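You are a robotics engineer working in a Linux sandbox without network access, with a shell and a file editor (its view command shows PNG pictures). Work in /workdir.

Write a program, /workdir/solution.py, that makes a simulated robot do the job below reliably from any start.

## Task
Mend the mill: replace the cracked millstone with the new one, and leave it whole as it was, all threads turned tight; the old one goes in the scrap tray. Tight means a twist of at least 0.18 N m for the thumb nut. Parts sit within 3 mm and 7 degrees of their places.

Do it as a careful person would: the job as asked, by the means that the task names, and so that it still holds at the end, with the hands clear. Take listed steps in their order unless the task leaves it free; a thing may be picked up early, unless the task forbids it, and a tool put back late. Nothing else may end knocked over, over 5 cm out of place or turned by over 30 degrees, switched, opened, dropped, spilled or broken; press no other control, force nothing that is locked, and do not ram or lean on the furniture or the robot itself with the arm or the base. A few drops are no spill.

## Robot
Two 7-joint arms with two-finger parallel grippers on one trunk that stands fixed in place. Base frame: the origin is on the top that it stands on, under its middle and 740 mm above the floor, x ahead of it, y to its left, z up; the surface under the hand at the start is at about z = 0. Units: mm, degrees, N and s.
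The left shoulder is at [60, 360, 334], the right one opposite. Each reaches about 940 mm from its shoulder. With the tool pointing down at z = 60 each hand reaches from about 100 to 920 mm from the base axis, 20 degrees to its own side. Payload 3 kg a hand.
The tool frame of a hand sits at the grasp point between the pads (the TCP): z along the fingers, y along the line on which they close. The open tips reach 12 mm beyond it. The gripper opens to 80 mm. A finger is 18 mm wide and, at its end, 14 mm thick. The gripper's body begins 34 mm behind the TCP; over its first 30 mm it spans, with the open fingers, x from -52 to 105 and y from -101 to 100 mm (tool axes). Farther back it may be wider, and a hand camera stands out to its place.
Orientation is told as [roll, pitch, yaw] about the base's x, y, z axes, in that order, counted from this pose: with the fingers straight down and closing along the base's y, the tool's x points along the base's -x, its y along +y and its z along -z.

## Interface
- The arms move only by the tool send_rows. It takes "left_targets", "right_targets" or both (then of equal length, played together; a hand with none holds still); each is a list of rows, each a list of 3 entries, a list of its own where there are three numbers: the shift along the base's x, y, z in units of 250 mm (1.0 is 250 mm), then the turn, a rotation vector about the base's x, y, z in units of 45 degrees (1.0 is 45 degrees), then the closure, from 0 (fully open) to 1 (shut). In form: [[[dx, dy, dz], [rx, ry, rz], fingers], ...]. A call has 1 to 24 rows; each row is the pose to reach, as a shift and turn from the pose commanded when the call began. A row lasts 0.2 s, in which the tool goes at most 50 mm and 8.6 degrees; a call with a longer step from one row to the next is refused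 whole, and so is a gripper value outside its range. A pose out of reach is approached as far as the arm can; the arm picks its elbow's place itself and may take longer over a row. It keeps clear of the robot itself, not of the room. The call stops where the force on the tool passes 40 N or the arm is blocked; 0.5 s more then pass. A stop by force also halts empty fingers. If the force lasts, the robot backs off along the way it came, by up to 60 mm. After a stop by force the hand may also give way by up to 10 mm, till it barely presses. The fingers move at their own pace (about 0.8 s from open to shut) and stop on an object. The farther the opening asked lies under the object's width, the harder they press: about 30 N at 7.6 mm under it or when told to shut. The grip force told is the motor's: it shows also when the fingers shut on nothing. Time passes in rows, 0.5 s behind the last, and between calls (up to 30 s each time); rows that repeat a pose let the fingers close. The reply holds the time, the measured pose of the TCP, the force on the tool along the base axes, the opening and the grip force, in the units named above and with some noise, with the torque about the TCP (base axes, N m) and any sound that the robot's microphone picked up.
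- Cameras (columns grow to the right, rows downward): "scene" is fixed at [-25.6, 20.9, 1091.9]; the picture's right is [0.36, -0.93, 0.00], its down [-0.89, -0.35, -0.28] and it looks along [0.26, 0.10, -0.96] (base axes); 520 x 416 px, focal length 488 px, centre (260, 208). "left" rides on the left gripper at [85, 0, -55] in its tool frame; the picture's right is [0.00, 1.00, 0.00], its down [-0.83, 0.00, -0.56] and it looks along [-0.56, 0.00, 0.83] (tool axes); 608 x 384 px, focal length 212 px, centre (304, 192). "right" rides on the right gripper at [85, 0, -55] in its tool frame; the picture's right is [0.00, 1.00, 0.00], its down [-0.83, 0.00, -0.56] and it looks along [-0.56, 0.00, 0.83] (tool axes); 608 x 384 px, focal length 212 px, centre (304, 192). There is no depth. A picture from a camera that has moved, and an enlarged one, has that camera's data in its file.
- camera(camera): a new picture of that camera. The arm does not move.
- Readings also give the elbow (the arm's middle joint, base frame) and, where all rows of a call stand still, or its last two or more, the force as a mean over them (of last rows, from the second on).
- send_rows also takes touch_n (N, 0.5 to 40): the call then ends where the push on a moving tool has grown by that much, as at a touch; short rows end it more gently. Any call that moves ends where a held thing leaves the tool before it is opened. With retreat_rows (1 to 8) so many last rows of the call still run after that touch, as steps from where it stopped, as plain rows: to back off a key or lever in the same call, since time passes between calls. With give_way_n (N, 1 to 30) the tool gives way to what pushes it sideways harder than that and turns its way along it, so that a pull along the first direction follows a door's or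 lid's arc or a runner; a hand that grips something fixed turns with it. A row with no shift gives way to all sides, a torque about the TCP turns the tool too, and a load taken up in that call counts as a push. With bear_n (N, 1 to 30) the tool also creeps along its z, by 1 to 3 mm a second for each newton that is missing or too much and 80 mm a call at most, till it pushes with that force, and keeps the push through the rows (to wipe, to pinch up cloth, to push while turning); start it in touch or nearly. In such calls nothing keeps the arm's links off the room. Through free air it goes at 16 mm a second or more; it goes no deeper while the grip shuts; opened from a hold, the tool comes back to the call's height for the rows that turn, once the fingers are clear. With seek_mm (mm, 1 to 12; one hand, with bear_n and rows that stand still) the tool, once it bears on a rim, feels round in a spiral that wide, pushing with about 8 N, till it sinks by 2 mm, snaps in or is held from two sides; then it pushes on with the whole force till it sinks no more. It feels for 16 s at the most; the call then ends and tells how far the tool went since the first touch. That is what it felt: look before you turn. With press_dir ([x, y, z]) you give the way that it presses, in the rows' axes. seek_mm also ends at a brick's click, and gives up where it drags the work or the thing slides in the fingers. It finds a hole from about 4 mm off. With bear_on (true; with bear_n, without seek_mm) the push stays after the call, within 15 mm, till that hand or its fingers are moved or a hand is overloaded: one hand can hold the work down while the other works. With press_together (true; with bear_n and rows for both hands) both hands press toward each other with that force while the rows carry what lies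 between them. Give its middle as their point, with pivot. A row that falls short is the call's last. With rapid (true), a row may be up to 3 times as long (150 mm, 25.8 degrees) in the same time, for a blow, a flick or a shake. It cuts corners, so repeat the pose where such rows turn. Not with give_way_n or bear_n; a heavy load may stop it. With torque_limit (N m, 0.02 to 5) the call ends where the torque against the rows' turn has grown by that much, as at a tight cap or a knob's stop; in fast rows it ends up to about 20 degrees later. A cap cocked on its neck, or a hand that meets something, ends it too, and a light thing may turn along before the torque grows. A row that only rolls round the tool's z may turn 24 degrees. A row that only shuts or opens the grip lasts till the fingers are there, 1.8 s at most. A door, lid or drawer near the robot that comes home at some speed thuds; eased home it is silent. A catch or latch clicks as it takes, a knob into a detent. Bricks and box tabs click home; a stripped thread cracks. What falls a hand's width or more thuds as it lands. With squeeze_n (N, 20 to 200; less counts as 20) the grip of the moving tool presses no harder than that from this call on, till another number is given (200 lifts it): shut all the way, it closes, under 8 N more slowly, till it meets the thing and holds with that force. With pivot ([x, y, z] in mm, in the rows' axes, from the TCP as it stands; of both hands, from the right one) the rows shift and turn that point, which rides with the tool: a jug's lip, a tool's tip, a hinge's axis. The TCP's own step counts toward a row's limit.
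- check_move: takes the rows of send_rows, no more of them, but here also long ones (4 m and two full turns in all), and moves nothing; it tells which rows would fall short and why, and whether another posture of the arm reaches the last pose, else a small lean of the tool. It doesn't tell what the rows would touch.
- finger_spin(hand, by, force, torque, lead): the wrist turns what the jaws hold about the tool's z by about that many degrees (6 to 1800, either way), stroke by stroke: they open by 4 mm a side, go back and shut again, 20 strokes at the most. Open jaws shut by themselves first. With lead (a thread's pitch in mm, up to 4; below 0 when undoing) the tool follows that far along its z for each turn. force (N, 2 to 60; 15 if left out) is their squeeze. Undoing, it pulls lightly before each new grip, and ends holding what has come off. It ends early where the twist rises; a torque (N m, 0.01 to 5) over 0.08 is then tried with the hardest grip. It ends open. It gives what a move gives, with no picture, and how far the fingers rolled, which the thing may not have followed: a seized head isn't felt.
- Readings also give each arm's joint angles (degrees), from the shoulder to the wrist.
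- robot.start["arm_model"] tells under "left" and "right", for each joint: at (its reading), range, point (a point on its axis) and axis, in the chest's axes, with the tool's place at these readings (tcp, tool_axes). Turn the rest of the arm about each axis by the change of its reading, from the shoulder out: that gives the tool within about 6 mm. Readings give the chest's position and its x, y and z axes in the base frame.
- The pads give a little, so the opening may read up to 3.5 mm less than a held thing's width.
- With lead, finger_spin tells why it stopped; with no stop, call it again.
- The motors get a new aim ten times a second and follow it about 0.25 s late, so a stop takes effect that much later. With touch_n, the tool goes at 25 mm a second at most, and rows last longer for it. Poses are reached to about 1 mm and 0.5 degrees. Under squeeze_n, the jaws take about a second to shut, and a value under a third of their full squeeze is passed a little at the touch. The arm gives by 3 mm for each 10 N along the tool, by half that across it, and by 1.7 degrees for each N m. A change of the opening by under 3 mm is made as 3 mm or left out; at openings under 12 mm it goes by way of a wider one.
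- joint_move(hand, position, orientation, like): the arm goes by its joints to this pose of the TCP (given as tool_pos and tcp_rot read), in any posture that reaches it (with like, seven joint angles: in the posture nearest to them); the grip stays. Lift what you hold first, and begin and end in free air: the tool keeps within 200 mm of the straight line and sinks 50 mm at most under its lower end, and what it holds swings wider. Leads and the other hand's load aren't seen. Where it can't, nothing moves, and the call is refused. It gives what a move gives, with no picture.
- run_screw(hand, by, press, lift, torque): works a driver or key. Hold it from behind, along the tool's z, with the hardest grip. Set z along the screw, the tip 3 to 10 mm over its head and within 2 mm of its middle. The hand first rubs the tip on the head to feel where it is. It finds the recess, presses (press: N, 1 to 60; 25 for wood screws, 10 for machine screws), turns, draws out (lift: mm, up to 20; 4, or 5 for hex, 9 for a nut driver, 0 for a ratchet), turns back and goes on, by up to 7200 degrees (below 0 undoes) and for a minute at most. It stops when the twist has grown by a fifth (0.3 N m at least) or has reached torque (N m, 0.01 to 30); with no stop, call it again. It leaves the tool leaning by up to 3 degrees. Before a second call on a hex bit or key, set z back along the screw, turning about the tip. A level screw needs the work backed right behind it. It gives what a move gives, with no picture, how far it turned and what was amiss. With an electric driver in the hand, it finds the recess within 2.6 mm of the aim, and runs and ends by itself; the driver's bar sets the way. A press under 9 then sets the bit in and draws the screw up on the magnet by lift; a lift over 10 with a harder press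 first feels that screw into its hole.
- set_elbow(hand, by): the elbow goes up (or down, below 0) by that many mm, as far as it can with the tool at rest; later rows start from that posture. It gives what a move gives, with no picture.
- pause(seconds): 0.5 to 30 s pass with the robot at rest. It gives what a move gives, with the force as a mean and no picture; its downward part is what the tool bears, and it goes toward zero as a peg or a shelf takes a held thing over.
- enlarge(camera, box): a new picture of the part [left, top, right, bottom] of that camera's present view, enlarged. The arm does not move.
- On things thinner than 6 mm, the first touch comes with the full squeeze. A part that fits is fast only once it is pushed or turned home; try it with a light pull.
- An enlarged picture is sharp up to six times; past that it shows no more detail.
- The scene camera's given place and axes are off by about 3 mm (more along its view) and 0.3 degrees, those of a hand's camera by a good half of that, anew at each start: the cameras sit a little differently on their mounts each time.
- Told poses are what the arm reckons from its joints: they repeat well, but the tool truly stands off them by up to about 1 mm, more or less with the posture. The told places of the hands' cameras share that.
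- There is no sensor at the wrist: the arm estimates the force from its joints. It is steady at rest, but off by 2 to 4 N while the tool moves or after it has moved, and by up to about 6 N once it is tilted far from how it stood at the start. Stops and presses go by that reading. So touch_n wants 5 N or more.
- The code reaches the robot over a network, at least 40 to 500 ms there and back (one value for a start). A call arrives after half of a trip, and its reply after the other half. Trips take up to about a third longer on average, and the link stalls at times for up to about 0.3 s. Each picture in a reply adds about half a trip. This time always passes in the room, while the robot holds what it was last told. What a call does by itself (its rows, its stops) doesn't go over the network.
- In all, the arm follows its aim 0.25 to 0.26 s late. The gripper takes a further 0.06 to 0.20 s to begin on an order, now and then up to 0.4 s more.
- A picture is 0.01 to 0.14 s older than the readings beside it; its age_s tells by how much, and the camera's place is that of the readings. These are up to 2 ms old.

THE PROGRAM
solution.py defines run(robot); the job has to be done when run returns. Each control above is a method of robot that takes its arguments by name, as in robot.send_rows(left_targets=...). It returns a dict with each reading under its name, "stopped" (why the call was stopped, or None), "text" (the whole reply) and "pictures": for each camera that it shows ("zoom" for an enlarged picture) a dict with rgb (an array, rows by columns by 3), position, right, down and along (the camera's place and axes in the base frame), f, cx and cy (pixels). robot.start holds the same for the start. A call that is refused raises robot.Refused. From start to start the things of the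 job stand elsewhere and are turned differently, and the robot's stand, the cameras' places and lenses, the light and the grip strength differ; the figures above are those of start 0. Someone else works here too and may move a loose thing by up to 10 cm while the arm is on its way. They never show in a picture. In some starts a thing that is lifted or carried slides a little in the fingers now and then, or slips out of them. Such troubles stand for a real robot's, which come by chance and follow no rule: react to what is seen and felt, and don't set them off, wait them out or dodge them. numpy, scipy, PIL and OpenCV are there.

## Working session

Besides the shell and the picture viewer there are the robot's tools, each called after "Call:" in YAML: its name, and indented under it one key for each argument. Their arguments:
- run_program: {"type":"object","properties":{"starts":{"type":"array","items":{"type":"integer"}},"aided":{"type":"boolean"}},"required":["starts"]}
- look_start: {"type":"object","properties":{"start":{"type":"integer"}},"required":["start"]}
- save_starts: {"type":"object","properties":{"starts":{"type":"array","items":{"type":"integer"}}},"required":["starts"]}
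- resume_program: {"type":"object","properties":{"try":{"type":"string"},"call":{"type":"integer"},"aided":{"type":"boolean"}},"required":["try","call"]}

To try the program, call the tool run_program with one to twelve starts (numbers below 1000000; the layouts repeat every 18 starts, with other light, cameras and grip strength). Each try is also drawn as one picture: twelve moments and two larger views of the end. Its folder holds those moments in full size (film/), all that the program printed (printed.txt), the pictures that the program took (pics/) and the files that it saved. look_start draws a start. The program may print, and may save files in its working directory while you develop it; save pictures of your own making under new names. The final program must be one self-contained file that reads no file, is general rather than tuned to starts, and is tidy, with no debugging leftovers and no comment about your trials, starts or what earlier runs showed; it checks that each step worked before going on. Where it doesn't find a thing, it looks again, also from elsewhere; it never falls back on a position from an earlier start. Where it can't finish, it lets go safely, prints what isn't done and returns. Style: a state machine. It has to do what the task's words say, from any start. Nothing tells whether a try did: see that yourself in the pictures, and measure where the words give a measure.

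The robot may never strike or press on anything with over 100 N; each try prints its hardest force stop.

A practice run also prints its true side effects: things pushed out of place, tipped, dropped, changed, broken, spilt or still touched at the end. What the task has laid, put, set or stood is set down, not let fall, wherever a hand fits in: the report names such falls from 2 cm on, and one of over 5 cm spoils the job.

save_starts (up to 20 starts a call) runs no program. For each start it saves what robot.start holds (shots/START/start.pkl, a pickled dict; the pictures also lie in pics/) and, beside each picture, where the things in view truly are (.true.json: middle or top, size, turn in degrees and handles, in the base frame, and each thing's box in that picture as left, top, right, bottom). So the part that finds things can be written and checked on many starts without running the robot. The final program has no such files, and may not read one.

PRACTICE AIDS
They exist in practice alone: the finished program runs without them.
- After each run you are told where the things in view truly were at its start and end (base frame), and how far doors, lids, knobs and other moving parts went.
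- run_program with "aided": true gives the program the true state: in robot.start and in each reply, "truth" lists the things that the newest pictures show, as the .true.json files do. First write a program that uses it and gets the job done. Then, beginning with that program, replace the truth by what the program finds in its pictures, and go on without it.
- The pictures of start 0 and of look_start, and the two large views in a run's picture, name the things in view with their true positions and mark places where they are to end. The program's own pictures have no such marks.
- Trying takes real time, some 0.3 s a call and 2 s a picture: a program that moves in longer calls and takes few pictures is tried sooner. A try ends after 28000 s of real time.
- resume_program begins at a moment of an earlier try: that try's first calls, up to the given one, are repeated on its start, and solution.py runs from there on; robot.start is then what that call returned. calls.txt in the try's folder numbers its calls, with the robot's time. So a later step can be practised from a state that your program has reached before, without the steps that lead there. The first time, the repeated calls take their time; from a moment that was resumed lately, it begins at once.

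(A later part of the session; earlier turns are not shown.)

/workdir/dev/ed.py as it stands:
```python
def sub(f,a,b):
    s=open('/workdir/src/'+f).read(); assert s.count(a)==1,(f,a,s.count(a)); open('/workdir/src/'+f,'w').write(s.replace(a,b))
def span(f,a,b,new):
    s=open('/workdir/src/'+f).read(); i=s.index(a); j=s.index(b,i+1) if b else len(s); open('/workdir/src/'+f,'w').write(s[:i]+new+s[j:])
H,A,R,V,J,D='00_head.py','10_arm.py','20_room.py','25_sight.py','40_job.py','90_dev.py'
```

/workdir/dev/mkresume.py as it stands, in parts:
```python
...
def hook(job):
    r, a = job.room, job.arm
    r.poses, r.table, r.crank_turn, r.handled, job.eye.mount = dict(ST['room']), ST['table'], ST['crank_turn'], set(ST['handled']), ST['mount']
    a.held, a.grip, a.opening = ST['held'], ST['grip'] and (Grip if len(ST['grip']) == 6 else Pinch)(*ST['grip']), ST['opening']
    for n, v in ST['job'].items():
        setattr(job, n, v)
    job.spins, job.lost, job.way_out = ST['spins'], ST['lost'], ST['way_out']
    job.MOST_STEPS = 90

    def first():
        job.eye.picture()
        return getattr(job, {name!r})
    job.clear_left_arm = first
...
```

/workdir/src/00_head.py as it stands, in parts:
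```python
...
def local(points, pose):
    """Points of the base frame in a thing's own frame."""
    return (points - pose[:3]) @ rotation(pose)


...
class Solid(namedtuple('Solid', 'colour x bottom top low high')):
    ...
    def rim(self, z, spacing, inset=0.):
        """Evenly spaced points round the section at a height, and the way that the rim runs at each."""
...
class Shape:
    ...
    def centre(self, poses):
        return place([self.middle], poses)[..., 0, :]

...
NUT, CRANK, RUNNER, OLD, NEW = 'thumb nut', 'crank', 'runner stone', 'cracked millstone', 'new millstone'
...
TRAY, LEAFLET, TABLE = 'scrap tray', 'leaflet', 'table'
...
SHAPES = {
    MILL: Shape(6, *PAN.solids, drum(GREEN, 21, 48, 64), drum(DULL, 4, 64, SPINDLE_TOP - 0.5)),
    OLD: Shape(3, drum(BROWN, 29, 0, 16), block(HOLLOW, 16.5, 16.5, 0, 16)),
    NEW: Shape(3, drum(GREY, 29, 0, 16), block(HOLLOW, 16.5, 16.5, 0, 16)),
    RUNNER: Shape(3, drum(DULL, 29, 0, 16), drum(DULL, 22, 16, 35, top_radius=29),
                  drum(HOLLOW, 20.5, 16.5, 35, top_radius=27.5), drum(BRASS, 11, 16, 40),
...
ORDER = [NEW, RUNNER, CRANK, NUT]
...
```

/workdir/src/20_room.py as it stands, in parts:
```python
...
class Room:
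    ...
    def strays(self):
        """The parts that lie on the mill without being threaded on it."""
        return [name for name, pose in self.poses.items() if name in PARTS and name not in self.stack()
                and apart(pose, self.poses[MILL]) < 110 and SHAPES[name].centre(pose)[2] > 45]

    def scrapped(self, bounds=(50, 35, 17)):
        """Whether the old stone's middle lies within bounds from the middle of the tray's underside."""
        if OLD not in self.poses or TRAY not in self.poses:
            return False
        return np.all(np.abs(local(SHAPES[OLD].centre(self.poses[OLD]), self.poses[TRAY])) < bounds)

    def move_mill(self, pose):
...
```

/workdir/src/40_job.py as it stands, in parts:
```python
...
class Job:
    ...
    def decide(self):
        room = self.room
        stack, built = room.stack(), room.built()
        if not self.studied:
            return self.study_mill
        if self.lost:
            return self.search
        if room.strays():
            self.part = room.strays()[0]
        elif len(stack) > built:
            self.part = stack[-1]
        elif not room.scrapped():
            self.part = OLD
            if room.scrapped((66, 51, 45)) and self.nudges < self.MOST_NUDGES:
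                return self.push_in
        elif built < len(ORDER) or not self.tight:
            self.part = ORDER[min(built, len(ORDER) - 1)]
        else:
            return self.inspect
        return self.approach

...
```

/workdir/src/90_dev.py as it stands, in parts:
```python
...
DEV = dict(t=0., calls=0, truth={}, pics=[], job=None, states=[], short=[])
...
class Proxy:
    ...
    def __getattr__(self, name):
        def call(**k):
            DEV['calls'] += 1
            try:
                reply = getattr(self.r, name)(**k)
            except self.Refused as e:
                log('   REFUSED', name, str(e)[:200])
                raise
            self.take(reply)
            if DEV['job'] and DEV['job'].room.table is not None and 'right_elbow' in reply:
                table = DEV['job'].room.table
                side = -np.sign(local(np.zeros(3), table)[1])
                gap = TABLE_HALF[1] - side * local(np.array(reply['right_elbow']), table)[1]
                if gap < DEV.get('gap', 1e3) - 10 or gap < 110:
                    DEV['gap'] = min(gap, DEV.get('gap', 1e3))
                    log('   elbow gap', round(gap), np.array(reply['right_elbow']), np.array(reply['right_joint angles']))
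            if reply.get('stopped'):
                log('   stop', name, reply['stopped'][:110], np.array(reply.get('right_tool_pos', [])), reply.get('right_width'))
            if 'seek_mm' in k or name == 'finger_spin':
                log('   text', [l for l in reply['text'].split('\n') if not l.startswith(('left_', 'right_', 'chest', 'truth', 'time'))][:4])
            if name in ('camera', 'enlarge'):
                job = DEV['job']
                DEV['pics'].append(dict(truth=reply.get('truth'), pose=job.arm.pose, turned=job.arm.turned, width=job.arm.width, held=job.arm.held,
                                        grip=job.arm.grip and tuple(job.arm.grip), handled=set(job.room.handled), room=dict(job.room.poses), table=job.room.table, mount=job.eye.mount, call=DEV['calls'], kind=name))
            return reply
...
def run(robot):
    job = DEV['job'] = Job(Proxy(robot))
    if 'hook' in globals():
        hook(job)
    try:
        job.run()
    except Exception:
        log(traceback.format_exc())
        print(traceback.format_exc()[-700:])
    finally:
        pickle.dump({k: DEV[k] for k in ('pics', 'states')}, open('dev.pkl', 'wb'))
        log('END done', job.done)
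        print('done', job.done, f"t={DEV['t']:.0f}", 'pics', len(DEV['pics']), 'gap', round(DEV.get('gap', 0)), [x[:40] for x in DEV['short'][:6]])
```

View /workdir/m.png

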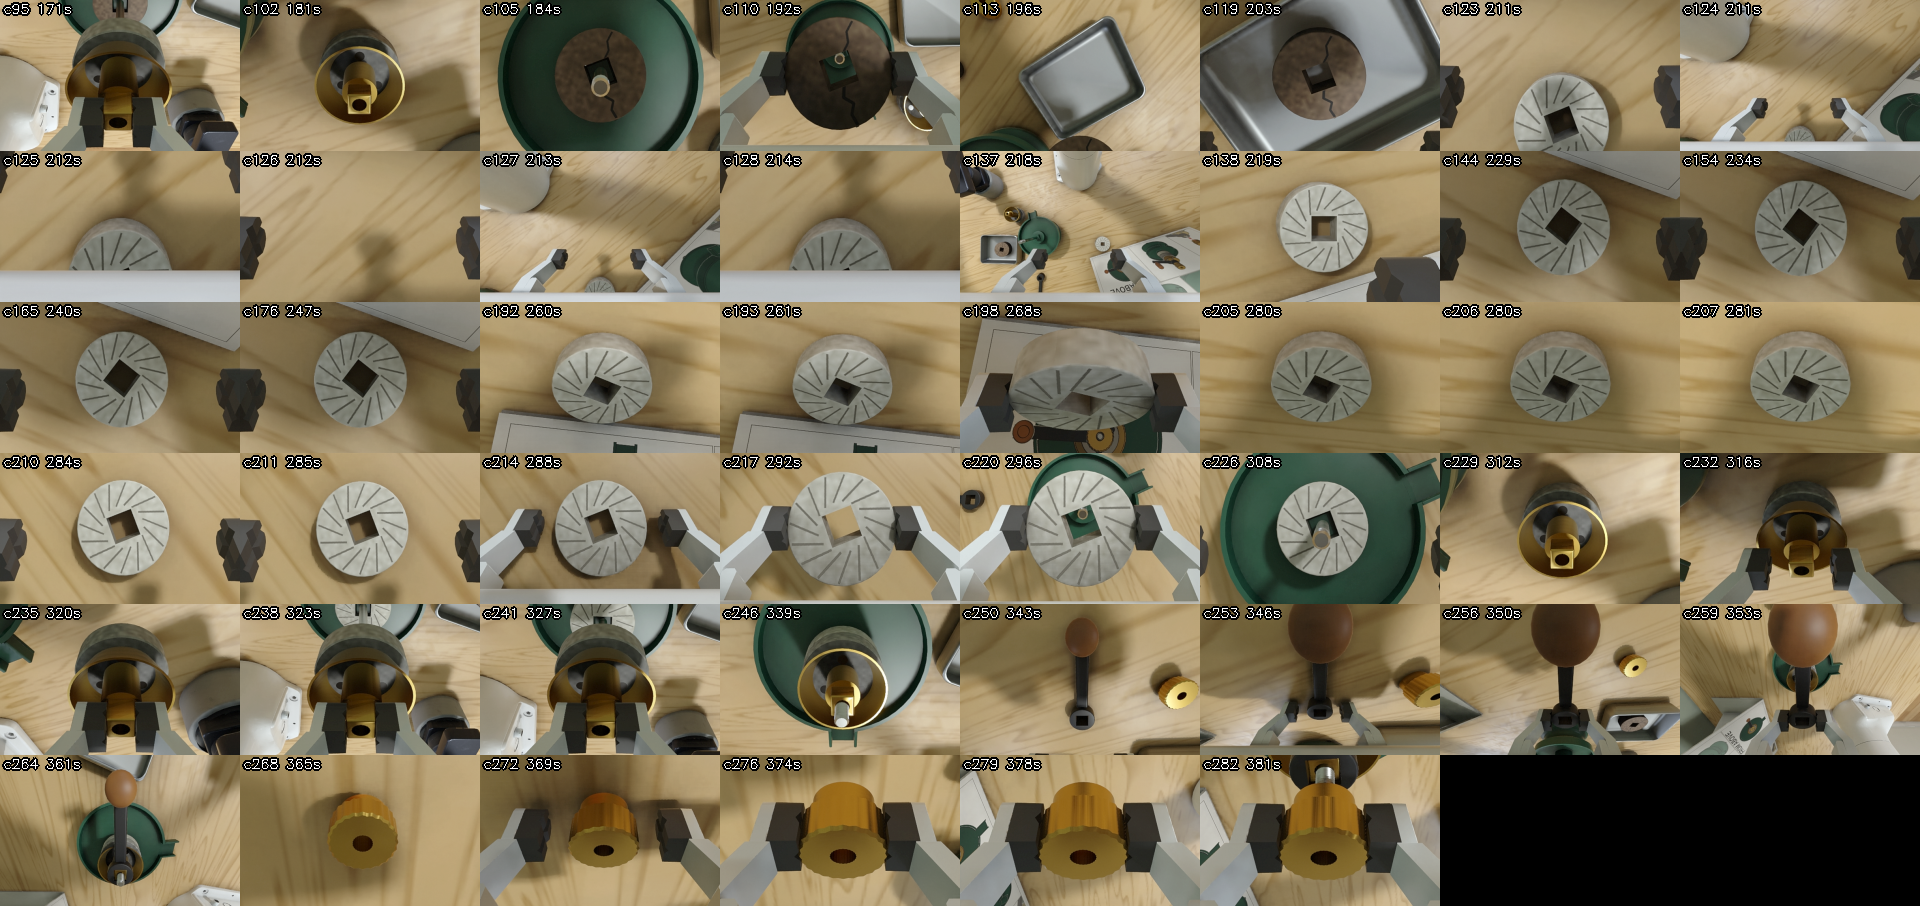

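```bash
cd /workdir && PYTHONPATH=dev python - <<'E'
from ed import *
sub(R,'''    def scrapped(self, bounds=(50, 35, 17)):
        """Whether the old stone's middle lies within bounds from the middle of the tray's underside."""
        if OLD not in self.poses or TRAY not in self.poses:
            return False
        return np.all(np.abs(local(SHAPES[OLD].centre(self.poses[OLD]), self.poses[TRAY])) < bounds)
''','''    def in_tray(self, name, bounds=(66, 51, 45)):
        """Whether a part's middle lies within bounds from the middle of the tray's underside: in it, or on its rim."""
        if name not in self.poses or TRAY not in self.poses:
            return False
        return np.all(np.abs(local(SHAPES[name].centre(self.poses[name]), self.poses[TRAY])) < bounds)

    def scrapped(self):
        return self.in_tray(OLD, (50, 35, 17))
''')
sub(J,'''        if room.strays():
            self.part = room.strays()[0]
''','''        fallen = room.strays() + [name for name in ORDER if room.in_tray(name)]
        if fallen:
            self.part = fallen[0]
''')
sub(J,"if room.scrapped((66, 51, 45)) and","if room.in_tray(OLD) and")
E
grep -n "scrapped" src/*.py; ./build.sh 00_head.py 10_arm.py 20_room.py 25_sight.py 40_job.py 90_dev.py
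```

```text
src/20_room.py:63:    def scrapped(self):
src/40_job.py:228:        elif not room.scrapped():
src/40_job.py:646:        self.done = self.look_at(TRAY) and self.look_at(OLD) and room.scrapped()
src/40_job.py:677:            left += ['the cracked millstone is not in the tray'] * (not room.scrapped())
```

Call:
run_program:
  starts: [176,185,188,189,190,191,192,193,194,195,196,197]
  aided: true

```text
start 176: the program ran to its end; ended at 438 s after 236 calls; force stops 0; side effects: none; picture: runs/054_start176/film.png
truly, at the start (base frame, mm): new millstone middle [303.0, 411.0, 8.0], turned -108.0 degrees; runner stone middle [260.0, 150.0, 107.0], turned -90.0 degrees; mill crank middle [260.0, 111.0, 142.0], turned -90.0 degrees; thumb nut middle [260.0, 150.0, 145.0], turned -90.0 degrees; cracked millstone middle [260.0, 150.0, 72.0], turned -90.0 degrees; scrap tray top [258.0, -25.0, 4.0], turned -109.0 degrees; leaflet middle [501.0, 503.0, 133.0], turned -90.0 degrees; poppy seed mill middle [248.0, 150.0, 75.0], turned -90.0 degrees; scrap tray middle [258.0, -25.0, 15.0], turned -109.0 degrees
truly, at the end (base frame, mm): new millstone middle [260.0, 150.0, 72.0], turned -90.0 degrees; runner stone middle [260.0, 150.0, 106.0], turned -90.0 degrees; mill crank middle [260.0, 111.0, 142.0], turned -91.0 degrees; thumb nut middle [260.0, 150.0, 145.0], turned -76.0 degrees; cracked millstone middle [265.0, -26.0, 12.0], turned -119.0 degrees; scrap tray top [258.0, -25.0, 4.0], turned -109.0 degrees; scrap tray middle [258.0, -25.0, 15.0], turned -109.0 degrees; poppy seed mill middle [248.0, 150.0, 75.0], turned -90.0 degrees
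done True t=438 pics 45 gap 356 []

start 185: the program ran to its end; ended at 476 s after 252 calls; force stops 0; side effects: none; picture: runs/054_start185/film.png
truly, at the start (base frame, mm): new millstone middle [291.0, 219.0, 8.0], turned -81.0 degrees; runner stone middle [360.0, 0.0, 107.0], turned -90.0 degrees; mill crank middle [360.0, -39.0, 142.0], turned -90.0 degrees; thumb nut middle [360.0, 0.0, 145.0], turned -90.0 degrees; cracked millstone middle [360.0, 0.0, 72.0], turned -90.0 degrees; scrap tray top [374.0, -234.0, 4.0], turned -72.0 degrees; leaflet middle [570.0, 282.0, 133.0], turned -93.0 degrees; scrap tray middle [374.0, -234.0, 15.0], turned -72.0 degrees
truly, at the end (base frame, mm): new millstone middle [361.0, 0.0, 72.0], turned -90.0 degrees; runner stone middle [361.0, 0.0, 106.0], turned -90.0 degrees; mill crank middle [360.0, -39.0, 142.0], turned -90.0 degrees; thumb nut middle [360.0, 0.0, 145.0], turned -108.0 degrees; cracked millstone middle [370.0, -238.0, 12.0], turned -122.0 degrees; scrap tray top [374.0, -234.0, 4.0], turned -72.0 degrees; scrap tray middle [374.0, -234.0, 15.0], turned -72.0 degrees; poppy seed mill middle [348.0, 0.0, 75.0], turned -90.0 degrees
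done True t=475 pics 60 gap 466 []

start 188: the program ran to its end; ended at 519 s after 284 calls; force stops 0; side effects: none; picture: runs/054_start188/film.png
truly, at the start (base frame, mm): new millstone middle [158.0, 193.0, 8.0], turned 56.0 degrees; runner stone middle [260.0, 200.0, 107.0], turned -90.0 degrees; mill crank middle [260.0, 161.0, 142.0], turned -90.0 degrees; thumb nut middle [260.0, 200.0, 145.0], turned -90.0 degrees; cracked millstone middle [260.0, 200.0, 72.0], turned -90.0 degrees; scrap tray top [353.0, -88.0, 4.0], turned -77.0 degrees; leaflet middle [471.0, 583.0, 133.0], turned -95.0 degrees; scrap tray middle [353.0, -88.0, 15.0], turned -77.0 degrees
truly, at the end (base frame, mm): new millstone middle [260.0, 200.0, 72.0], turned -1.0 degrees; runner stone middle [260.0, 200.0, 106.0], turned -90.0 degrees; mill crank middle [260.0, 161.0, 142.0], turned -91.0 degrees; thumb nut middle [260.0, 200.0, 145.0], turned -130.0 degrees; cracked millstone middle [351.0, -90.0, 12.0], turned -83.0 degrees; scrap tray top [353.0, -88.0, 4.0], turned -77.0 degrees; scrap tray middle [353.0, -88.0, 15.0], turned -77.0 degrees
done True t=518 pics 61 gap 379 ['306:lift:the runner stone slipped out of']

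start 189: the program ran to its end; ended at 540 s after 280 calls; force stops 0; side effects: none; picture: runs/054_start189/film.png
truly, at the start (base frame, mm): new millstone middle [279.0, 247.0, 8.0], turned 121.0 degrees; runner stone middle [360.0, 0.0, 107.0], turned -90.0 degrees; mill crank middle [360.0, -39.0, 142.0], turned -90.0 degrees; thumb nut middle [360.0, 0.0, 145.0], turned -90.0 degrees; cracked millstone middle [360.0, 0.0, 72.0], turned -90.0 degrees; scrap tray top [359.0, -335.0, 4.0], turned -118.0 degrees; leaflet middle [547.0, 363.0, 133.0], turned -108.0 degrees; poppy seed mill middle [348.0, 0.0, 75.0], turned -90.0 degrees; scrap tray middle [359.0, -335.0, 15.0], turned -118.0 degrees
truly, at the end (base frame, mm): new millstone middle [360.0, 0.0, 72.0], turned 89.0 degrees; runner stone middle [359.0, 0.0, 106.0], turned -90.0 degrees; mill crank middle [359.0, -39.0, 142.0], turned -91.0 degrees; thumb nut middle [360.0, 0.0, 145.0], turned -108.0 degrees; cracked millstone middle [357.0, -333.0, 12.0], turned 103.0 degrees; scrap tray top [359.0, -335.0, 4.0], turned -118.0 degrees; scrap tray middle [359.0, -335.0, 15.0], turned -118.0 degrees
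done True t=539 pics 62 gap 473 ['175:lift:the runner stone slipped out of']

start 190: the program ran to its end; ended at 421 s after 239 calls; force stops 0; side effects: none; picture: runs/054_start190/film.png
truly, at the start (base frame, mm): new millstone middle [453.0, 109.0, 8.0], turned 54.0 degrees; runner stone middle [325.0, 99.0, 107.0], turned -135.0 degrees; mill crank middle [298.0, 71.0, 142.0], turned -135.0 degrees; thumb nut middle [325.0, 99.0, 145.0], turned -135.0 degrees; cracked millstone middle [325.0, 99.0, 72.0], turned -135.0 degrees; scrap tray top [164.0, -135.0, 4.0], turned -173.0 degrees; poppy seed mill middle [317.0, 108.0, 75.0], turned -135.0 degrees; leaflet middle [726.0, 86.0, 133.0], turned -139.0 degrees
truly, at the end (base frame, mm): new millstone middle [325.0, 99.0, 72.0], turned 44.0 degrees; runner stone middle [325.0, 99.0, 106.0], turned -135.0 degrees; mill crank middle [298.0, 72.0, 142.0], turned -136.0 degrees; thumb nut middle [325.0, 99.0, 145.0], turned -120.0 degrees; cracked millstone middle [164.0, -137.0, 12.0], turned -69.0 degrees; scrap tray top [164.0, -135.0, 4.0], turned -173.0 degrees; scrap tray middle [164.0, -135.0, 15.0], turned -173.0 degrees
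done True t=421 pics 48 gap 219 []

start 191: the program ran to its end; ended at 454 s after 271 calls; force stops 0; side effects: none; picture: runs/054_start191/film.png
truly, at the start (base frame, mm): new millstone middle [184.0, 103.0, 8.0], turned -18.0 degrees; runner stone middle [219.0, -7.0, 107.0], turned -135.0 degrees; mill crank middle [192.0, -35.0, 142.0], turned -135.0 degrees; thumb nut middle [219.0, -7.0, 145.0], turned -135.0 degrees; cracked millstone middle [219.0, -7.0, 72.0], turned -135.0 degrees; leaflet middle [605.0, 151.0, 133.0], turned -136.0 degrees
truly, at the end (base frame, mm): new millstone middle [220.0, -7.0, 72.0], turned -45.0 degrees; runner stone middle [219.0, -8.0, 106.0], turned -135.0 degrees; mill crank middle [191.0, -34.0, 142.0], turned -137.0 degrees; thumb nut middle [219.0, -7.0, 145.0], turned -12.0 degrees; cracked millstone middle [123.0, -190.0, 12.0], turned 152.0 degrees; scrap tray top [118.0, -209.0, 4.0], turned -108.0 degrees; scrap tray middle [118.0, -209.0, 15.0], turned -108.0 degrees; poppy seed mill middle [211.0, 1.0, 75.0], turned -135.0 degrees
done True t=453 pics 55 gap 104 ['231:lift:the new millstone slipped out o']

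start 192: the program ran to its end; ended at 444 s after 240 calls; force stops 0; side effects: none; picture: runs/054_start192/film.png
truly, at the start (base frame, mm): new millstone middle [206.0, 210.0, 8.0], turned -46.0 degrees; runner stone middle [310.0, 50.0, 107.0], turned -90.0 degrees; mill crank middle [310.0, 11.0, 142.0], turned -90.0 degrees; thumb nut middle [310.0, 50.0, 145.0], turned -90.0 degrees; cracked millstone middle [310.0, 50.0, 72.0], turned -90.0 degrees; scrap tray top [361.0, -248.0, 4.0], turned -99.0 degrees; leaflet middle [560.0, 278.0, 133.0], turned -102.0 degrees; scrap tray middle [361.0, -248.0, 15.0], turned -99.0 degrees
truly, at the end (base frame, mm): new millstone middle [310.0, 50.0, 72.0], turned -90.0 degrees; runner stone middle [310.0, 50.0, 106.0], turned -90.0 degrees; mill crank middle [309.0, 11.0, 142.0], turned -92.0 degrees; thumb nut middle [310.0, 50.0, 145.0], turned -108.0 degrees; cracked millstone middle [359.0, -249.0, 12.0], turned 79.0 degrees; scrap tray top [361.0, -248.0, 4.0], turned -99.0 degrees; scrap tray middle [361.0, -248.0, 15.0], turned -99.0 degrees
done True t=443 pics 46 gap 432 []

start 193: the program ran to its end; ended at 426 s after 235 calls; force stops 0; side effects: none; picture: runs/054_start193/film.png
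truly, at the start (base frame, mm): new millstone middle [279.0, 191.0, 8.0], turned -56.0 degrees; runner stone middle [255.0, 28.0, 107.0], turned -135.0 degrees; mill crank middle [227.0, 1.0, 142.0], turned -135.0 degrees; thumb nut middle [255.0, 28.0, 145.0], turned -135.0 degrees; cracked millstone middle [255.0, 28.0, 72.0], turned -135.0 degrees; scrap tray top [101.0, -99.0, 4.0], turned -107.0 degrees; leaflet middle [596.0, 25.0, 133.0], turned -149.0 degrees; poppy seed mill middle [246.0, 37.0, 75.0], turned -135.0 degrees
truly, at the end (base frame, mm): new millstone middle [254.0, 28.0, 72.0], turned -47.0 degrees; runner stone middle [255.0, 29.0, 106.0], turned -136.0 degrees; mill crank middle [226.0, 2.0, 142.0], turned -137.0 degrees; thumb nut middle [254.0, 28.0, 145.0], turned -116.0 degrees; cracked millstone middle [96.0, -101.0, 12.0], turned 68.0 degrees; scrap tray top [101.0, -99.0, 4.0], turned -107.0 degrees; scrap tray middle [101.0, -99.0, 15.0], turned -107.0 degrees; poppy seed mill middle [246.0, 37.0, 75.0], turned -136.0 degrees
done True t=425 pics 47 gap 281 []

start 194: the program ran to its end; ended at 477 s after 247 calls; force stops 0; side effects: none; picture: runs/054_start194/film.png
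truly, at the start (base frame, mm): new millstone middle [303.0, 411.0, 8.0], turned -108.0 degrees; runner stone middle [260.0, 150.0, 107.0], turned -90.0 degrees; mill crank middle [260.0, 111.0, 142.0], turned -90.0 degrees; thumb nut middle [260.0, 150.0, 145.0], turned -90.0 degrees; cracked millstone middle [260.0, 150.0, 72.0], turned -90.0 degrees; scrap tray top [258.0, -25.0, 4.0], turned -109.0 degrees; leaflet middle [501.0, 503.0, 133.0], turned -90.0 degrees
truly, at the end (base frame, mm): new millstone middle [260.0, 150.0, 72.0], turned -90.0 degrees; runner stone middle [261.0, 150.0, 106.0], turned -90.0 degrees; mill crank middle [261.0, 111.0, 142.0], turned -90.0 degrees; thumb nut middle [260.0, 150.0, 145.0], turned -156.0 degrees; cracked millstone middle [261.0, -26.0, 12.0], turned -120.0 degrees; scrap tray top [258.0, -25.0, 4.0], turned -109.0 degrees; scrap tray middle [258.0, -25.0, 15.0], turned -109.0 degrees; poppy seed mill middle [248.0, 150.0, 75.0], turned -90.0 degrees
done True t=476 pics 50 gap 340 []

start 195: the program ran to its end; ended at 497 s after 239 calls; force stops 0; side effects: none; picture: runs/054_start195/film.png
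truly, at the start (base frame, mm): new millstone middle [218.0, 188.0, 8.0], turned -91.0 degrees; runner stone middle [310.0, 150.0, 107.0], turned -90.0 degrees; mill crank middle [310.0, 111.0, 142.0], turned -90.0 degrees; thumb nut middle [310.0, 150.0, 145.0], turned -90.0 degrees; cracked millstone middle [310.0, 150.0, 72.0], turned -90.0 degrees; scrap tray top [194.0, -96.0, 4.0], turned -127.0 degrees; leaflet middle [440.0, 484.0, 133.0], turned -105.0 degrees; poppy seed mill middle [298.0, 150.0, 75.0], turned -90.0 degrees
truly, at the end (base frame, mm): new millstone middle [310.0, 150.0, 72.0], turned 179.0 degrees; runner stone middle [310.0, 150.0, 106.0], turned -90.0 degrees; mill crank middle [310.0, 111.0, 142.0], turned -91.0 degrees; thumb nut middle [310.0, 150.0, 145.0], turned -122.0 degrees; cracked millstone middle [198.0, -99.0, 12.0], turned -67.0 degrees; scrap tray top [194.0, -96.0, 4.0], turned -127.0 degrees; scrap tray middle [194.0, -96.0, 15.0], turned -127.0 degrees
done True t=496 pics 46 gap 438 []

start 196: the program ran to its end; ended at 495 s after 260 calls; force stops 0; side effects: none; picture: runs/054_start196/film.png
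truly, at the start (base frame, mm): new millstone middle [347.0, 50.0, 8.0], turned -95.0 degrees; runner stone middle [310.0, 150.0, 107.0], turned -90.0 degrees; mill crank middle [310.0, 111.0, 142.0], turned -90.0 degrees; thumb nut middle [310.0, 150.0, 145.0], turned -90.0 degrees; cracked millstone middle [310.0, 150.0, 72.0], turned -90.0 degrees; scrap tray top [201.0, -86.0, 4.0], turned -92.0 degrees; leaflet middle [545.0, 448.0, 133.0], turned -94.0 degrees; poppy seed mill middle [298.0, 150.0, 75.0], turned -90.0 degrees
truly, at the end (base frame, mm): new millstone middle [310.0, 150.0, 72.0], turned -91.0 degrees; runner stone middle [310.0, 150.0, 106.0], turned -90.0 degrees; mill crank middle [310.0, 111.0, 142.0], turned -90.0 degrees; thumb nut middle [310.0, 150.0, 145.0], turned -127.0 degrees; cracked millstone middle [197.0, -89.0, 12.0], turned 174.0 degrees; scrap tray top [201.0, -86.0, 4.0], turned -92.0 degrees; scrap tray middle [201.0, -86.0, 15.0], turned -92.0 degrees
done True t=494 pics 54 gap 464 ['176:lift:the runner stone slipped out of']

start 197: the program ran to its end; ended at 597 s after 287 calls; force stops 0; side effects: none; picture: runs/054_start197/film.png
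truly, at the start (base frame, mm): new millstone middle [259.0, 240.0, 8.0], turned 120.0 degrees; runner stone middle [360.0, 100.0, 107.0], turned -90.0 degrees; mill crank middle [360.0, 61.0, 142.0], turned -90.0 degrees; thumb nut middle [360.0, 100.0, 145.0], turned -90.0 degrees; cracked millstone middle [360.0, 100.0, 72.0], turned -90.0 degrees; leaflet middle [509.0, 436.0, 133.0], turned -82.0 degrees
truly, at the end (base frame, mm): new millstone middle [360.0, 100.0, 72.0], turned 90.0 degrees; runner stone middle [361.0, 100.0, 106.0], turned -89.0 degrees; mill crank middle [361.0, 61.0, 142.0], turned -90.0 degrees; thumb nut middle [360.0, 100.0, 145.0], turned -136.0 degrees; cracked millstone middle [257.0, -133.0, 12.0], turned -164.0 degrees; scrap tray top [259.0, -133.0, 4.0], turned -104.0 degrees; scrap tray middle [259.0, -133.0, 15.0], turned -104.0 degrees; poppy seed mill middle [348.0, 100.0, 75.0], turned -90.0 degrees
done True t=596 pics 63 gap 472 ['281:lift:the runner stone slipped out of', '398:lift:the crank slipped out of the fi']
```

```bash
cd /workdir/dev; grep -E "APPROACH|SET_ASIDE|check (thumb|crank|runner)" ../runs/054_start176/log.txt | cut -c1-130 | head -16; c=$(grep -m1 "APPROACH new" ../runs/054_start176/log.txt | sed 's/.*c *\([0-9]*\) p.*/\1/'); echo $c; python mkresume.py 054_start176 $c; sed -i 's/job.MOST_STEPS = 90/job.MOST_STEPS = 22/' ../solution.py
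```

```text
[  45.9 c 20 p  8] APPROACH thumb nut 
[  50.5 c 23 p  9]    check thumb nut 0.49 [260.  150.6 133.6 -90.    0.    0. ] ERR [ 0.   0.6 -0.4] yaw 0.0 truetilt 0 0.4s
[ 127.9 c 63 p 10] SET_ASIDE thumb nut fitting
[ 137.6 c 70 p 11]    check thumb nut 0.58 [413.4 -21.2   0.  317.9  -0.    0. ] ERR [0.4 0.8 0. ] yaw -0.1 truetilt 0 0.3s
[ 137.6 c 70 p 11] APPROACH crank fitting
[ 143.0 c 73 p 12]    check crank 0.57 [260.  151.9 119.5 -90.1   3.6   0. ] ERR [-0.   2.9  1.5] yaw -0.1 truetilt 3 0.3s
[ 149.3 c 78 p 13] SET_ASIDE crank fitting
[ 159.3 c 85 p 14]    check crank 0.59 [417.8  81.7  -0.  -22.1   0.    0. ] ERR [-0.   0.1 -0. ] yaw -0.1 truetilt 0 0.3s
[ 159.3 c 85 p 14] APPROACH runner stone fitting
[ 163.0 c 89 p 15]    check runner stone 0.64 [260.7 150.4  80.2 -89.9   0.    0.4] ERR [ 0.7  0.4 -0.3] yaw 0.5 truetilt 0 0.4s
[ 170.0 c 94 p 16] SET_ASIDE runner stone fitting
[ 180.1 c101 p 17]    check runner stone 0.70 [147.8  68.5  -0.  248.6   0.   -1.3] ERR [ 0.8  0.5 -0.5] yaw -0.7 truetilt 0 0.4s
[ 180.1 c101 p 17] APPROACH cracked millstone fitting
[ 203.9 c120 p 22] APPROACH new millstone fitting
[ 242.0 c142 p 28] APPROACH runner stone fitting
[ 249.5 c146 p 29]    check runner stone 0.70 [148.   68.5  -0.  247.3   0.    1.2] ERR [ 1.   0.5 -0.5] yaw 0.5 truetilt 0 0.4s
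120
decide 120 {'part': 'cracked millstone', 'fitting': np.True_, 'studied': True, 'tight': False} ['mill', 'leaflet', 'new millstone', 'thumb nut', 'crank', 'runner stone', 'scrap tray', 'cracked millstone'] []
```

Call:
resume_program:
  try: "053_start176"
  call: 136
  aided: true

```text
start 176: the program ran to its end; ended at 294 s after 91 calls; force stops 1, the hardest at 40 N; side effects: none; picture: runs/055_start176/film.png
truly, at the start (base frame, mm): new millstone middle [303.0, 411.0, 8.0], turned -108.0 degrees; runner stone middle [260.0, 150.0, 107.0], turned -90.0 degrees; mill crank middle [260.0, 111.0, 142.0], turned -90.0 degrees; thumb nut middle [260.0, 150.0, 145.0], turned -90.0 degrees; cracked millstone middle [260.0, 150.0, 72.0], turned -90.0 degrees; scrap tray top [258.0, -25.0, 4.0], turned -109.0 degrees; leaflet middle [501.0, 503.0, 133.0], turned -90.0 degrees; poppy seed mill middle [248.0, 150.0, 75.0], turned -90.0 degrees; scrap tray middle [258.0, -25.0, 15.0], turned -109.0 degrees
truly, at the end (base frame, mm): new millstone middle [507.0, -124.0, 8.0], turned -109.0 degrees; runner stone middle [148.0, 68.0, 27.0], turned -111.0 degrees; mill crank middle [453.0, 66.0, 22.0], turned -22.0 degrees; thumb nut middle [413.0, -21.0, 11.0], turned -45.0 degrees; cracked millstone middle [261.0, -24.0, 12.0], turned -119.0 degrees; scrap tray top [258.0, -25.0, 4.0], turned -109.0 degrees; scrap tray middle [258.0, -25.0, 15.0], turned -109.0 degrees; poppy seed mill middle [248.0, 150.0, 75.0], turned -90.0 degrees
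Not done: the new millstone is not on the mill; the runner stone is not on the mill; the crank is not on the mill; the thumb nut is not on the mill; the nut is not tight.  Last trouble: the right hand did not get through: stopped in row 1 (right hand): the arm was blocked; the commanded pose is now the measured one.
done False t=293 pics 17 gap 397 ['239:approach:the right hand did not get ', '245:approach:the right hand did not get ', '250:approach:the right hand did not get ', '256:approach:the right hand did not get ']
```

```bash
cd /workdir/dev && grep -v -E "sweep|identify" ../runs/055_start176/log.txt | sed -e 's/  */ /g' | cut -c1-230 | tail -62
```

```text
[ 217.4 c 1 p 1] APPROACH new millstone fitting
[ 220.2 c 3 p 1] elbow gap 433 [245.8 -96. 382.1] [47.2 68.9 31.3 61.8 21.3 47.7 83.7]
[ 220.2 c 3 p 1] travel of 72 (7,) cost 44 [304.5 408.4 16.5 -40. 45. 0. ] Grip 0.2s
[ 220.2 c 4 p 2] check new millstone 0.00 [298.2 409.4 -0. -18.9 -0. -4. ] ERR [-64.8 50.4 -0. ] yaw -4.9 truetilt 0 0.3s
[ 220.2 c 6 p 4] hunt new millstone 0.22 [363.3 359.8 -0. 10. -0. 1.2] ERR [ 0.3 0.8 -0. ] yaw 29.2 truetilt 0 0.9s
[ 220.2 c 7 p 5] check new millstone 0.00 [298.2 409.8 -0. -18.9 0. -1. ] ERR [-64.8 50.8 -0. ] yaw -1.9 truetilt 0 0.2s
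[ 220.2 c 9 p 7] hunt new millstone 0.23 [363.2 359.8 -0. 11. -0. -1.9] ERR [ 0.2 0.8 -0. ] yaw 27.2 truetilt 0 0.9s
[ 220.2 c 9 p 7] SEARCH new millstone fitting
[ 226.9 c 17 p 7] travel of 270 () cost 28 [304.5 283.8 250. -17.5 34. 0. ] NoneType 0.6s
[ 226.9 c 19 p 9] hunt new millstone 0.65 [363.1 359.8 -0. -17.2 0. -1.4] ERR [ 0.1 0.8 -0. ] yaw -0.6 truetilt 0 1.8s
[ 226.9 c 19 p 9] APPROACH new millstone fitting
[ 237.8 c 24 p 9] travel of 55 (7,) cost 51 [360.4 358.9 16.5 200. 45. 0. ] Grip 0.3s
[ 237.8 c 25 p 10] check new millstone 0.60 [363.9 359.7 -0. -18.6 -0. 0.5] ERR [ 0.9 0.7 -0. ] yaw -0.1 truetilt 0 0.3s
[ 239.2 c 26 p 10] stop send_rows stopped in row 1 (right hand): the arm was blocked (forearm on something outside); the commanded pose is now t [360.1 363.8 58. ] 80.1
[ 239.2 c 26 p 10] TROUBLE the right hand did not get through: stopped in row 1 (right hand): the arm was blocked (forearm on something outside); the commanded pose is now the measured one
[ 239.2 c 26 p 10] RECOVER new millstone fitting
[ 241.2 c 29 p 10] APPROACH new millstone 
[ 243.2 c 34 p 10] travel of 55 (7,) cost 91 [361.2 358.7 16.5 200. 45. 0. ] Grip 0.3s
[ 243.2 c 35 p 11] check new millstone 0.60 [363.6 359.9 -0. -18.1 -0. -0.1] ERR [ 0.6 0.9 -0. ] yaw -0.1 truetilt 0 0.2s
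[ 244.7 c 36 p 11] stop send_rows stopped in row 1 (right hand): the arm was blocked (forearm on something outside); the commanded pose is now t [361. 365.4 57.3] 80.1
[ 244.7 c 36 p 11] TROUBLE the right hand did not get through: stopped in row 1 (right hand): the arm was blocked (forearm on something outside); the commanded pose is now the measured one
[ 244.7 c 36 p 11] RECOVER new millstone fitting
[ 246.7 c 39 p 11] APPROACH new millstone 
[ 248.8 c 44 p 11] travel of 55 (7,) cost 141 [361. 359. 16.5 200. 45. 0. ] Grip 0.3s
[ 248.8 c 45 p 12] check new millstone 0.60 [363.8 359.9 -0. -18.1 -0. -0. ] ERR [ 0.8 0.9 -0. ] yaw -0.1 truetilt 0 0.2s
[ 250.1 c 46 p 12] stop send_rows stopped in row 1 (right hand): the force on the tool passed its limit at 40 N (the readings are from after the [359.8 359.9 60.2] 80.1
[ 250.1 c 46 p 12] TROUBLE the right hand did not get through: stopped in row 1 (right hand): the force on the tool passed its limit at 40 N (the readings are from after the stop); the commanded pose is now the measured one
[ 250.1 c 46 p 12] RECOVER new millstone fitting
[ 252.1 c 49 p 12] APPROACH new millstone 
[ 254.9 c 55 p 12] travel of 55 (7,) cost 191 [361.2 358.9 16.5 200. 45. 0. ] Grip 0.3s
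[ 254.9 c 56 p 13] check new millstone 0.60 [363.5 359.8 -0. -18.1 -0. 0. ] ERR [ 0.5 0.8 -0. ] yaw -0.1 truetilt 0 0.2s
[ 256.3 c 57 p 13] stop send_rows stopped in row 1 (right hand): the arm was blocked; the commanded pose is now the measured one [361.2 359.9 58.2] 80.1
[ 256.3 c 57 p 13] TROUBLE the right hand did not get through: stopped in row 1 (right hand): the arm was blocked; the commanded pose is now the measured one
[ 256.3 c 57 p 13] RECOVER new millstone fitting
[ 258.4 c 60 p 13] APPROACH new millstone 
[ 258.4 c 63 p 13] travel of 55 (7,) None 0.2s
[ 268.6 c 71 p 13] travel of 330 (7,) cost 12 [362.8 359.7 17.6 10. -10. 0. ] Grip 0.7s
[ 268.6 c 72 p 14] check new millstone 0.47 [363.4 359.9 -0. -18.1 0. 13.3] ERR [ 0.4 0.9 -0. ] yaw 13.2 truetilt 0 0.3s
[ 268.6 c 73 p 15] check new millstone 0.48 [363.4 359.9 -0. -4.8 0. -0.2] ERR [ 0.4 0.9 -0. ] yaw 13.1 truetilt 0 0.3s
[ 272.5 c 75 p 15] LIFT new millstone 
[ 276.2 c 78 p 16] in_fingers new millstone 0.37 [ -0.7 -0. 17.6 -14.9 -10. 58. ] -> [ -1.5 -0.3 18. -17.5 -10.4 58. ] ERR [ 1.3 0.7 -0.9] yaw 10.5 truetilt 0 0.3s
[ 276.2 c 78 p 16] SET_ASIDE new millstone 
[ 283.3 c 80 p 16] travel of 600 () cost 233 [ 506.4 -124.4 18. 8.6 -10.4 0. ] Grip 1.3s
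[ 284.3 c 81 p 16] elbow gap 408 [ 271. -302. 576.] [ 11.7 27.7 9.9 136.5 -47.5 8.9 58.2]
[ 286.2 c 82 p 16] elbow gap 397 [ 282. -291.9 564. ] [ 14.9 30.7 6.4 134.9 -50. 6.9 60.9]
[ 286.2 c 82 p 16] stop send_rows stopped in row 7 (right hand): the force on the tool changed by as much as was asked; the commanded pose now l [ 506.4 -123.8 17.4] 56.9
[ 288.7 c 85 p 17] check new millstone 0.46 [ 507.4 -123.6 -0. -9. 0. 1.1] ERR [ 0.4 0.4 -0. ] yaw 11.2 truetilt 0 0.2s
[ 288.7 c 85 p 17] FINISH new millstone 
[ 288.7 c 85 p 17] RECOVER new millstone 
[ 291.3 c 88 p 17] RECOVER new millstone 
[ 293.4 c 91 p 17] END done False
```

```bash
cd /workdir && PYTHONPATH=dev python - <<'E'
from ed import *
sub(D,"np.array(reply.get('right_tool_pos', [])), reply.get('right_width'))","np.array(reply.get('right_tool_pos', [])), reply.get('right_width'), *(['J', np.array(reply['right_joint angles']), np.array(reply['right_elbow'])] if 'blocked' in reply['stopped'] or '40 N' in reply['stopped'] else []))\n            if 'right_joint angles' in reply:\n                DEV.setdefault('joints', []).append((DEV['calls'], name, np.array(reply['right_joint angles']), np.array(reply['right_tool_pos']), np.array(reply['right_tcp_rot']), np.array(reply['right_elbow'])))")
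sub(D,"for k in ('pics', 'states')}","for k in ('pics', 'states', 'joints')}")
E
cd dev; python mkresume.py 054_start176 120; sed -i 's/job.MOST_STEPS = 90/job.MOST_STEPS = 9/' ../solution.py; grep -h "blocked" ../runs/0[2-5]*/log.txt | grep -c stop; grep "blocked" ../runs/0[2-5]*/log.txt | grep " stop " | sed -e 's/  */ /g' -e 's/; the commanded.* \[/ [/' -e 's/stop send_rows stopped in//' -e 's/(right hand): //' | cut -c9-170
```

```text
decide 120 {'part': 'cracked millstone', 'fitting': np.True_, 'studied': True, 'tight': False} ['mill', 'leaflet', 'new millstone', 'thumb nut', 'crank', 'runner stone', 'scrap tray', 'cracked millstone'] []
47
025_start64/log.txt:[1283.0 c1056 p646]  row 12 the arm was blocked [ 234. -129.3 348.3] 79.9
025_start64/log.txt:[1351.6 c1109 p686]  row 12 the arm was blocked (forearm on something outside) [227.3 -92.6 344.1] 79.9
025_start64/log.txt:[1418.0 c1157 p721]  row 11 the arm was blocked (forearm on something outside) [227.8 -65.4 295.3] 79.9
025_start64/log.txt:[1486.7 c1209 p760]  row 12 the arm was blocked (forearm on something outside) [216. -78.4 342.7] 79.9
025_start64/log.txt:[1548.0 c1256 p794]  row 11 the arm was blocked (forearm on something outside) [220.6 -45.3 293.9] 79.9
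025_start64/log.txt:[1616.8 c1315 p835]  row 4 the arm was blocked [259.9 7.9 291.6] 79.9
027_start101/log.txt:[ 297.1 c193 p 42]  row 2 the arm was blocked (forearm on something outside) [ 290.5 -201.4 48.5] 20.8
027_start101/log.txt:[ 304.1 c197 p 42]  row 2 the arm was blocked (forearm on something outside) [ 310.6 -225.5 54.4] 20.8
027_start101/log.txt:[ 442.2 c288 p 73]  row 13 the arm was blocked (forearm on something outside) [404.6 -79.8 85.2] 29.4
027_start101/log.txt:[ 443.0 c289 p 73]  row 2 the arm was blocked (forearm on something outside) [403.6 -78.2 86.3] 29.4
027_start101/log.txt:[ 443.9 c290 p 73]  row 2 the arm was blocked (forearm on something outside) [403.1 -77.4 87.3] 29.4
027_start101/log.txt:[ 444.7 c291 p 73]  row 2 the arm was blocked [402.6 -77. 88.5] 29.4
027_start101/log.txt:[ 445.6 c292 p 73]  row 2 the arm was blocked [402.7 -77. 90.5] 29.4
027_start101/log.txt:[ 446.4 c293 p 73]  row 2 the arm was blocked [401.2 -75.3 95.4] 29.4
027_start101/log.txt:[ 448.2 c294 p 73]  row 2 the arm was blocked (forearm on something outside) [399.3 -72.8 100.9] 29.4
027_start101/log.txt:[ 452.2 c297 p 73]  row 3 the arm was blocked [395.5 -73. 139.1] 29.4
027_start101/log.txt:[ 456.2 c300 p 73]  row 4 the arm was blocked [401.6 -77.2 170.8] 29.4
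027_start101/log.txt:[ 459.1 c303 p 73]  row 2 the arm was blocked [401. -77.3 227.6] 29.4
027_start101/log.txt:[ 460.9 c304 p 73]  row 2 the arm was blocked (forearm on something outside) [400.2 -76.1 233.8] 29.4
027_start101/log.txt:[ 465.1 c307 p 73]  row 3 the arm was blocked (forearm on something outside) [399.2 -76.8 280.9] 29.4
050_start94/log.txt:[ 498.9 c249 p 57]  row 5 the arm was blocked (forearm on something outside) [ 560.4 -332.8 51. ] 20.8
055_start176/log.txt:[ 239.2 c 26 p 10]  row 1 the arm was blocked (forearm on something outside) [360.1 363.8 58. ] 80.1
055_start176/log.txt:[ 244.7 c 36 p 11]  row 1 the arm was blocked (forearm on something outside) [361. 365.4 57.3] 80.1
055_start176/log.txt:[ 256.3 c 57 p 13]  row 1 the arm was blocked [361.2 359.9 58.2] 80.1
```

Call:
resume_program:
  try: "053_start176"
  call: 136
  aided: true

```text
start 176: the program ran to its end; ended at 246 s after 35 calls; force stops 0; side effects: none; picture: runs/056_start176/film.png
truly, at the start (base frame, mm): new millstone middle [303.0, 411.0, 8.0], turned -108.0 degrees; runner stone middle [260.0, 150.0, 107.0], turned -90.0 degrees; mill crank middle [260.0, 111.0, 142.0], turned -90.0 degrees; thumb nut middle [260.0, 150.0, 145.0], turned -90.0 degrees; cracked millstone middle [260.0, 150.0, 72.0], turned -90.0 degrees; scrap tray top [258.0, -25.0, 4.0], turned -109.0 degrees; leaflet middle [501.0, 503.0, 133.0], turned -90.0 degrees; poppy seed mill middle [248.0, 150.0, 75.0], turned -90.0 degrees; scrap tray middle [258.0, -25.0, 15.0], turned -109.0 degrees
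truly, at the end (base frame, mm): new millstone middle [363.0, 359.0, 8.0], turned -108.0 degrees; runner stone middle [148.0, 68.0, 27.0], turned -111.0 degrees; mill crank middle [453.0, 66.0, 22.0], turned -22.0 degrees; thumb nut middle [413.0, -21.0, 11.0], turned -45.0 degrees; cracked millstone middle [261.0, -24.0, 12.0], turned -119.0 degrees; scrap tray top [258.0, -25.0, 4.0], turned -109.0 degrees; leaflet middle [501.0, 503.0, 133.0], turned -90.0 degrees; poppy seed mill middle [248.0, 150.0, 75.0], turned -90.0 degrees; scrap tray middle [258.0, -25.0, 15.0], turned -109.0 degrees
Not done: the new millstone is not on the mill; the runner stone is not on the mill; the crank is not on the mill; the thumb nut is not on the mill; the nut is not tight.  Last trouble: the right hand did not get through: stopped in row 1 (right hand): the arm was blocked; the commanded pose is now the measured one.
done False t=246 pics 10 gap 433 ['239:approach:the right hand did not get ']
```

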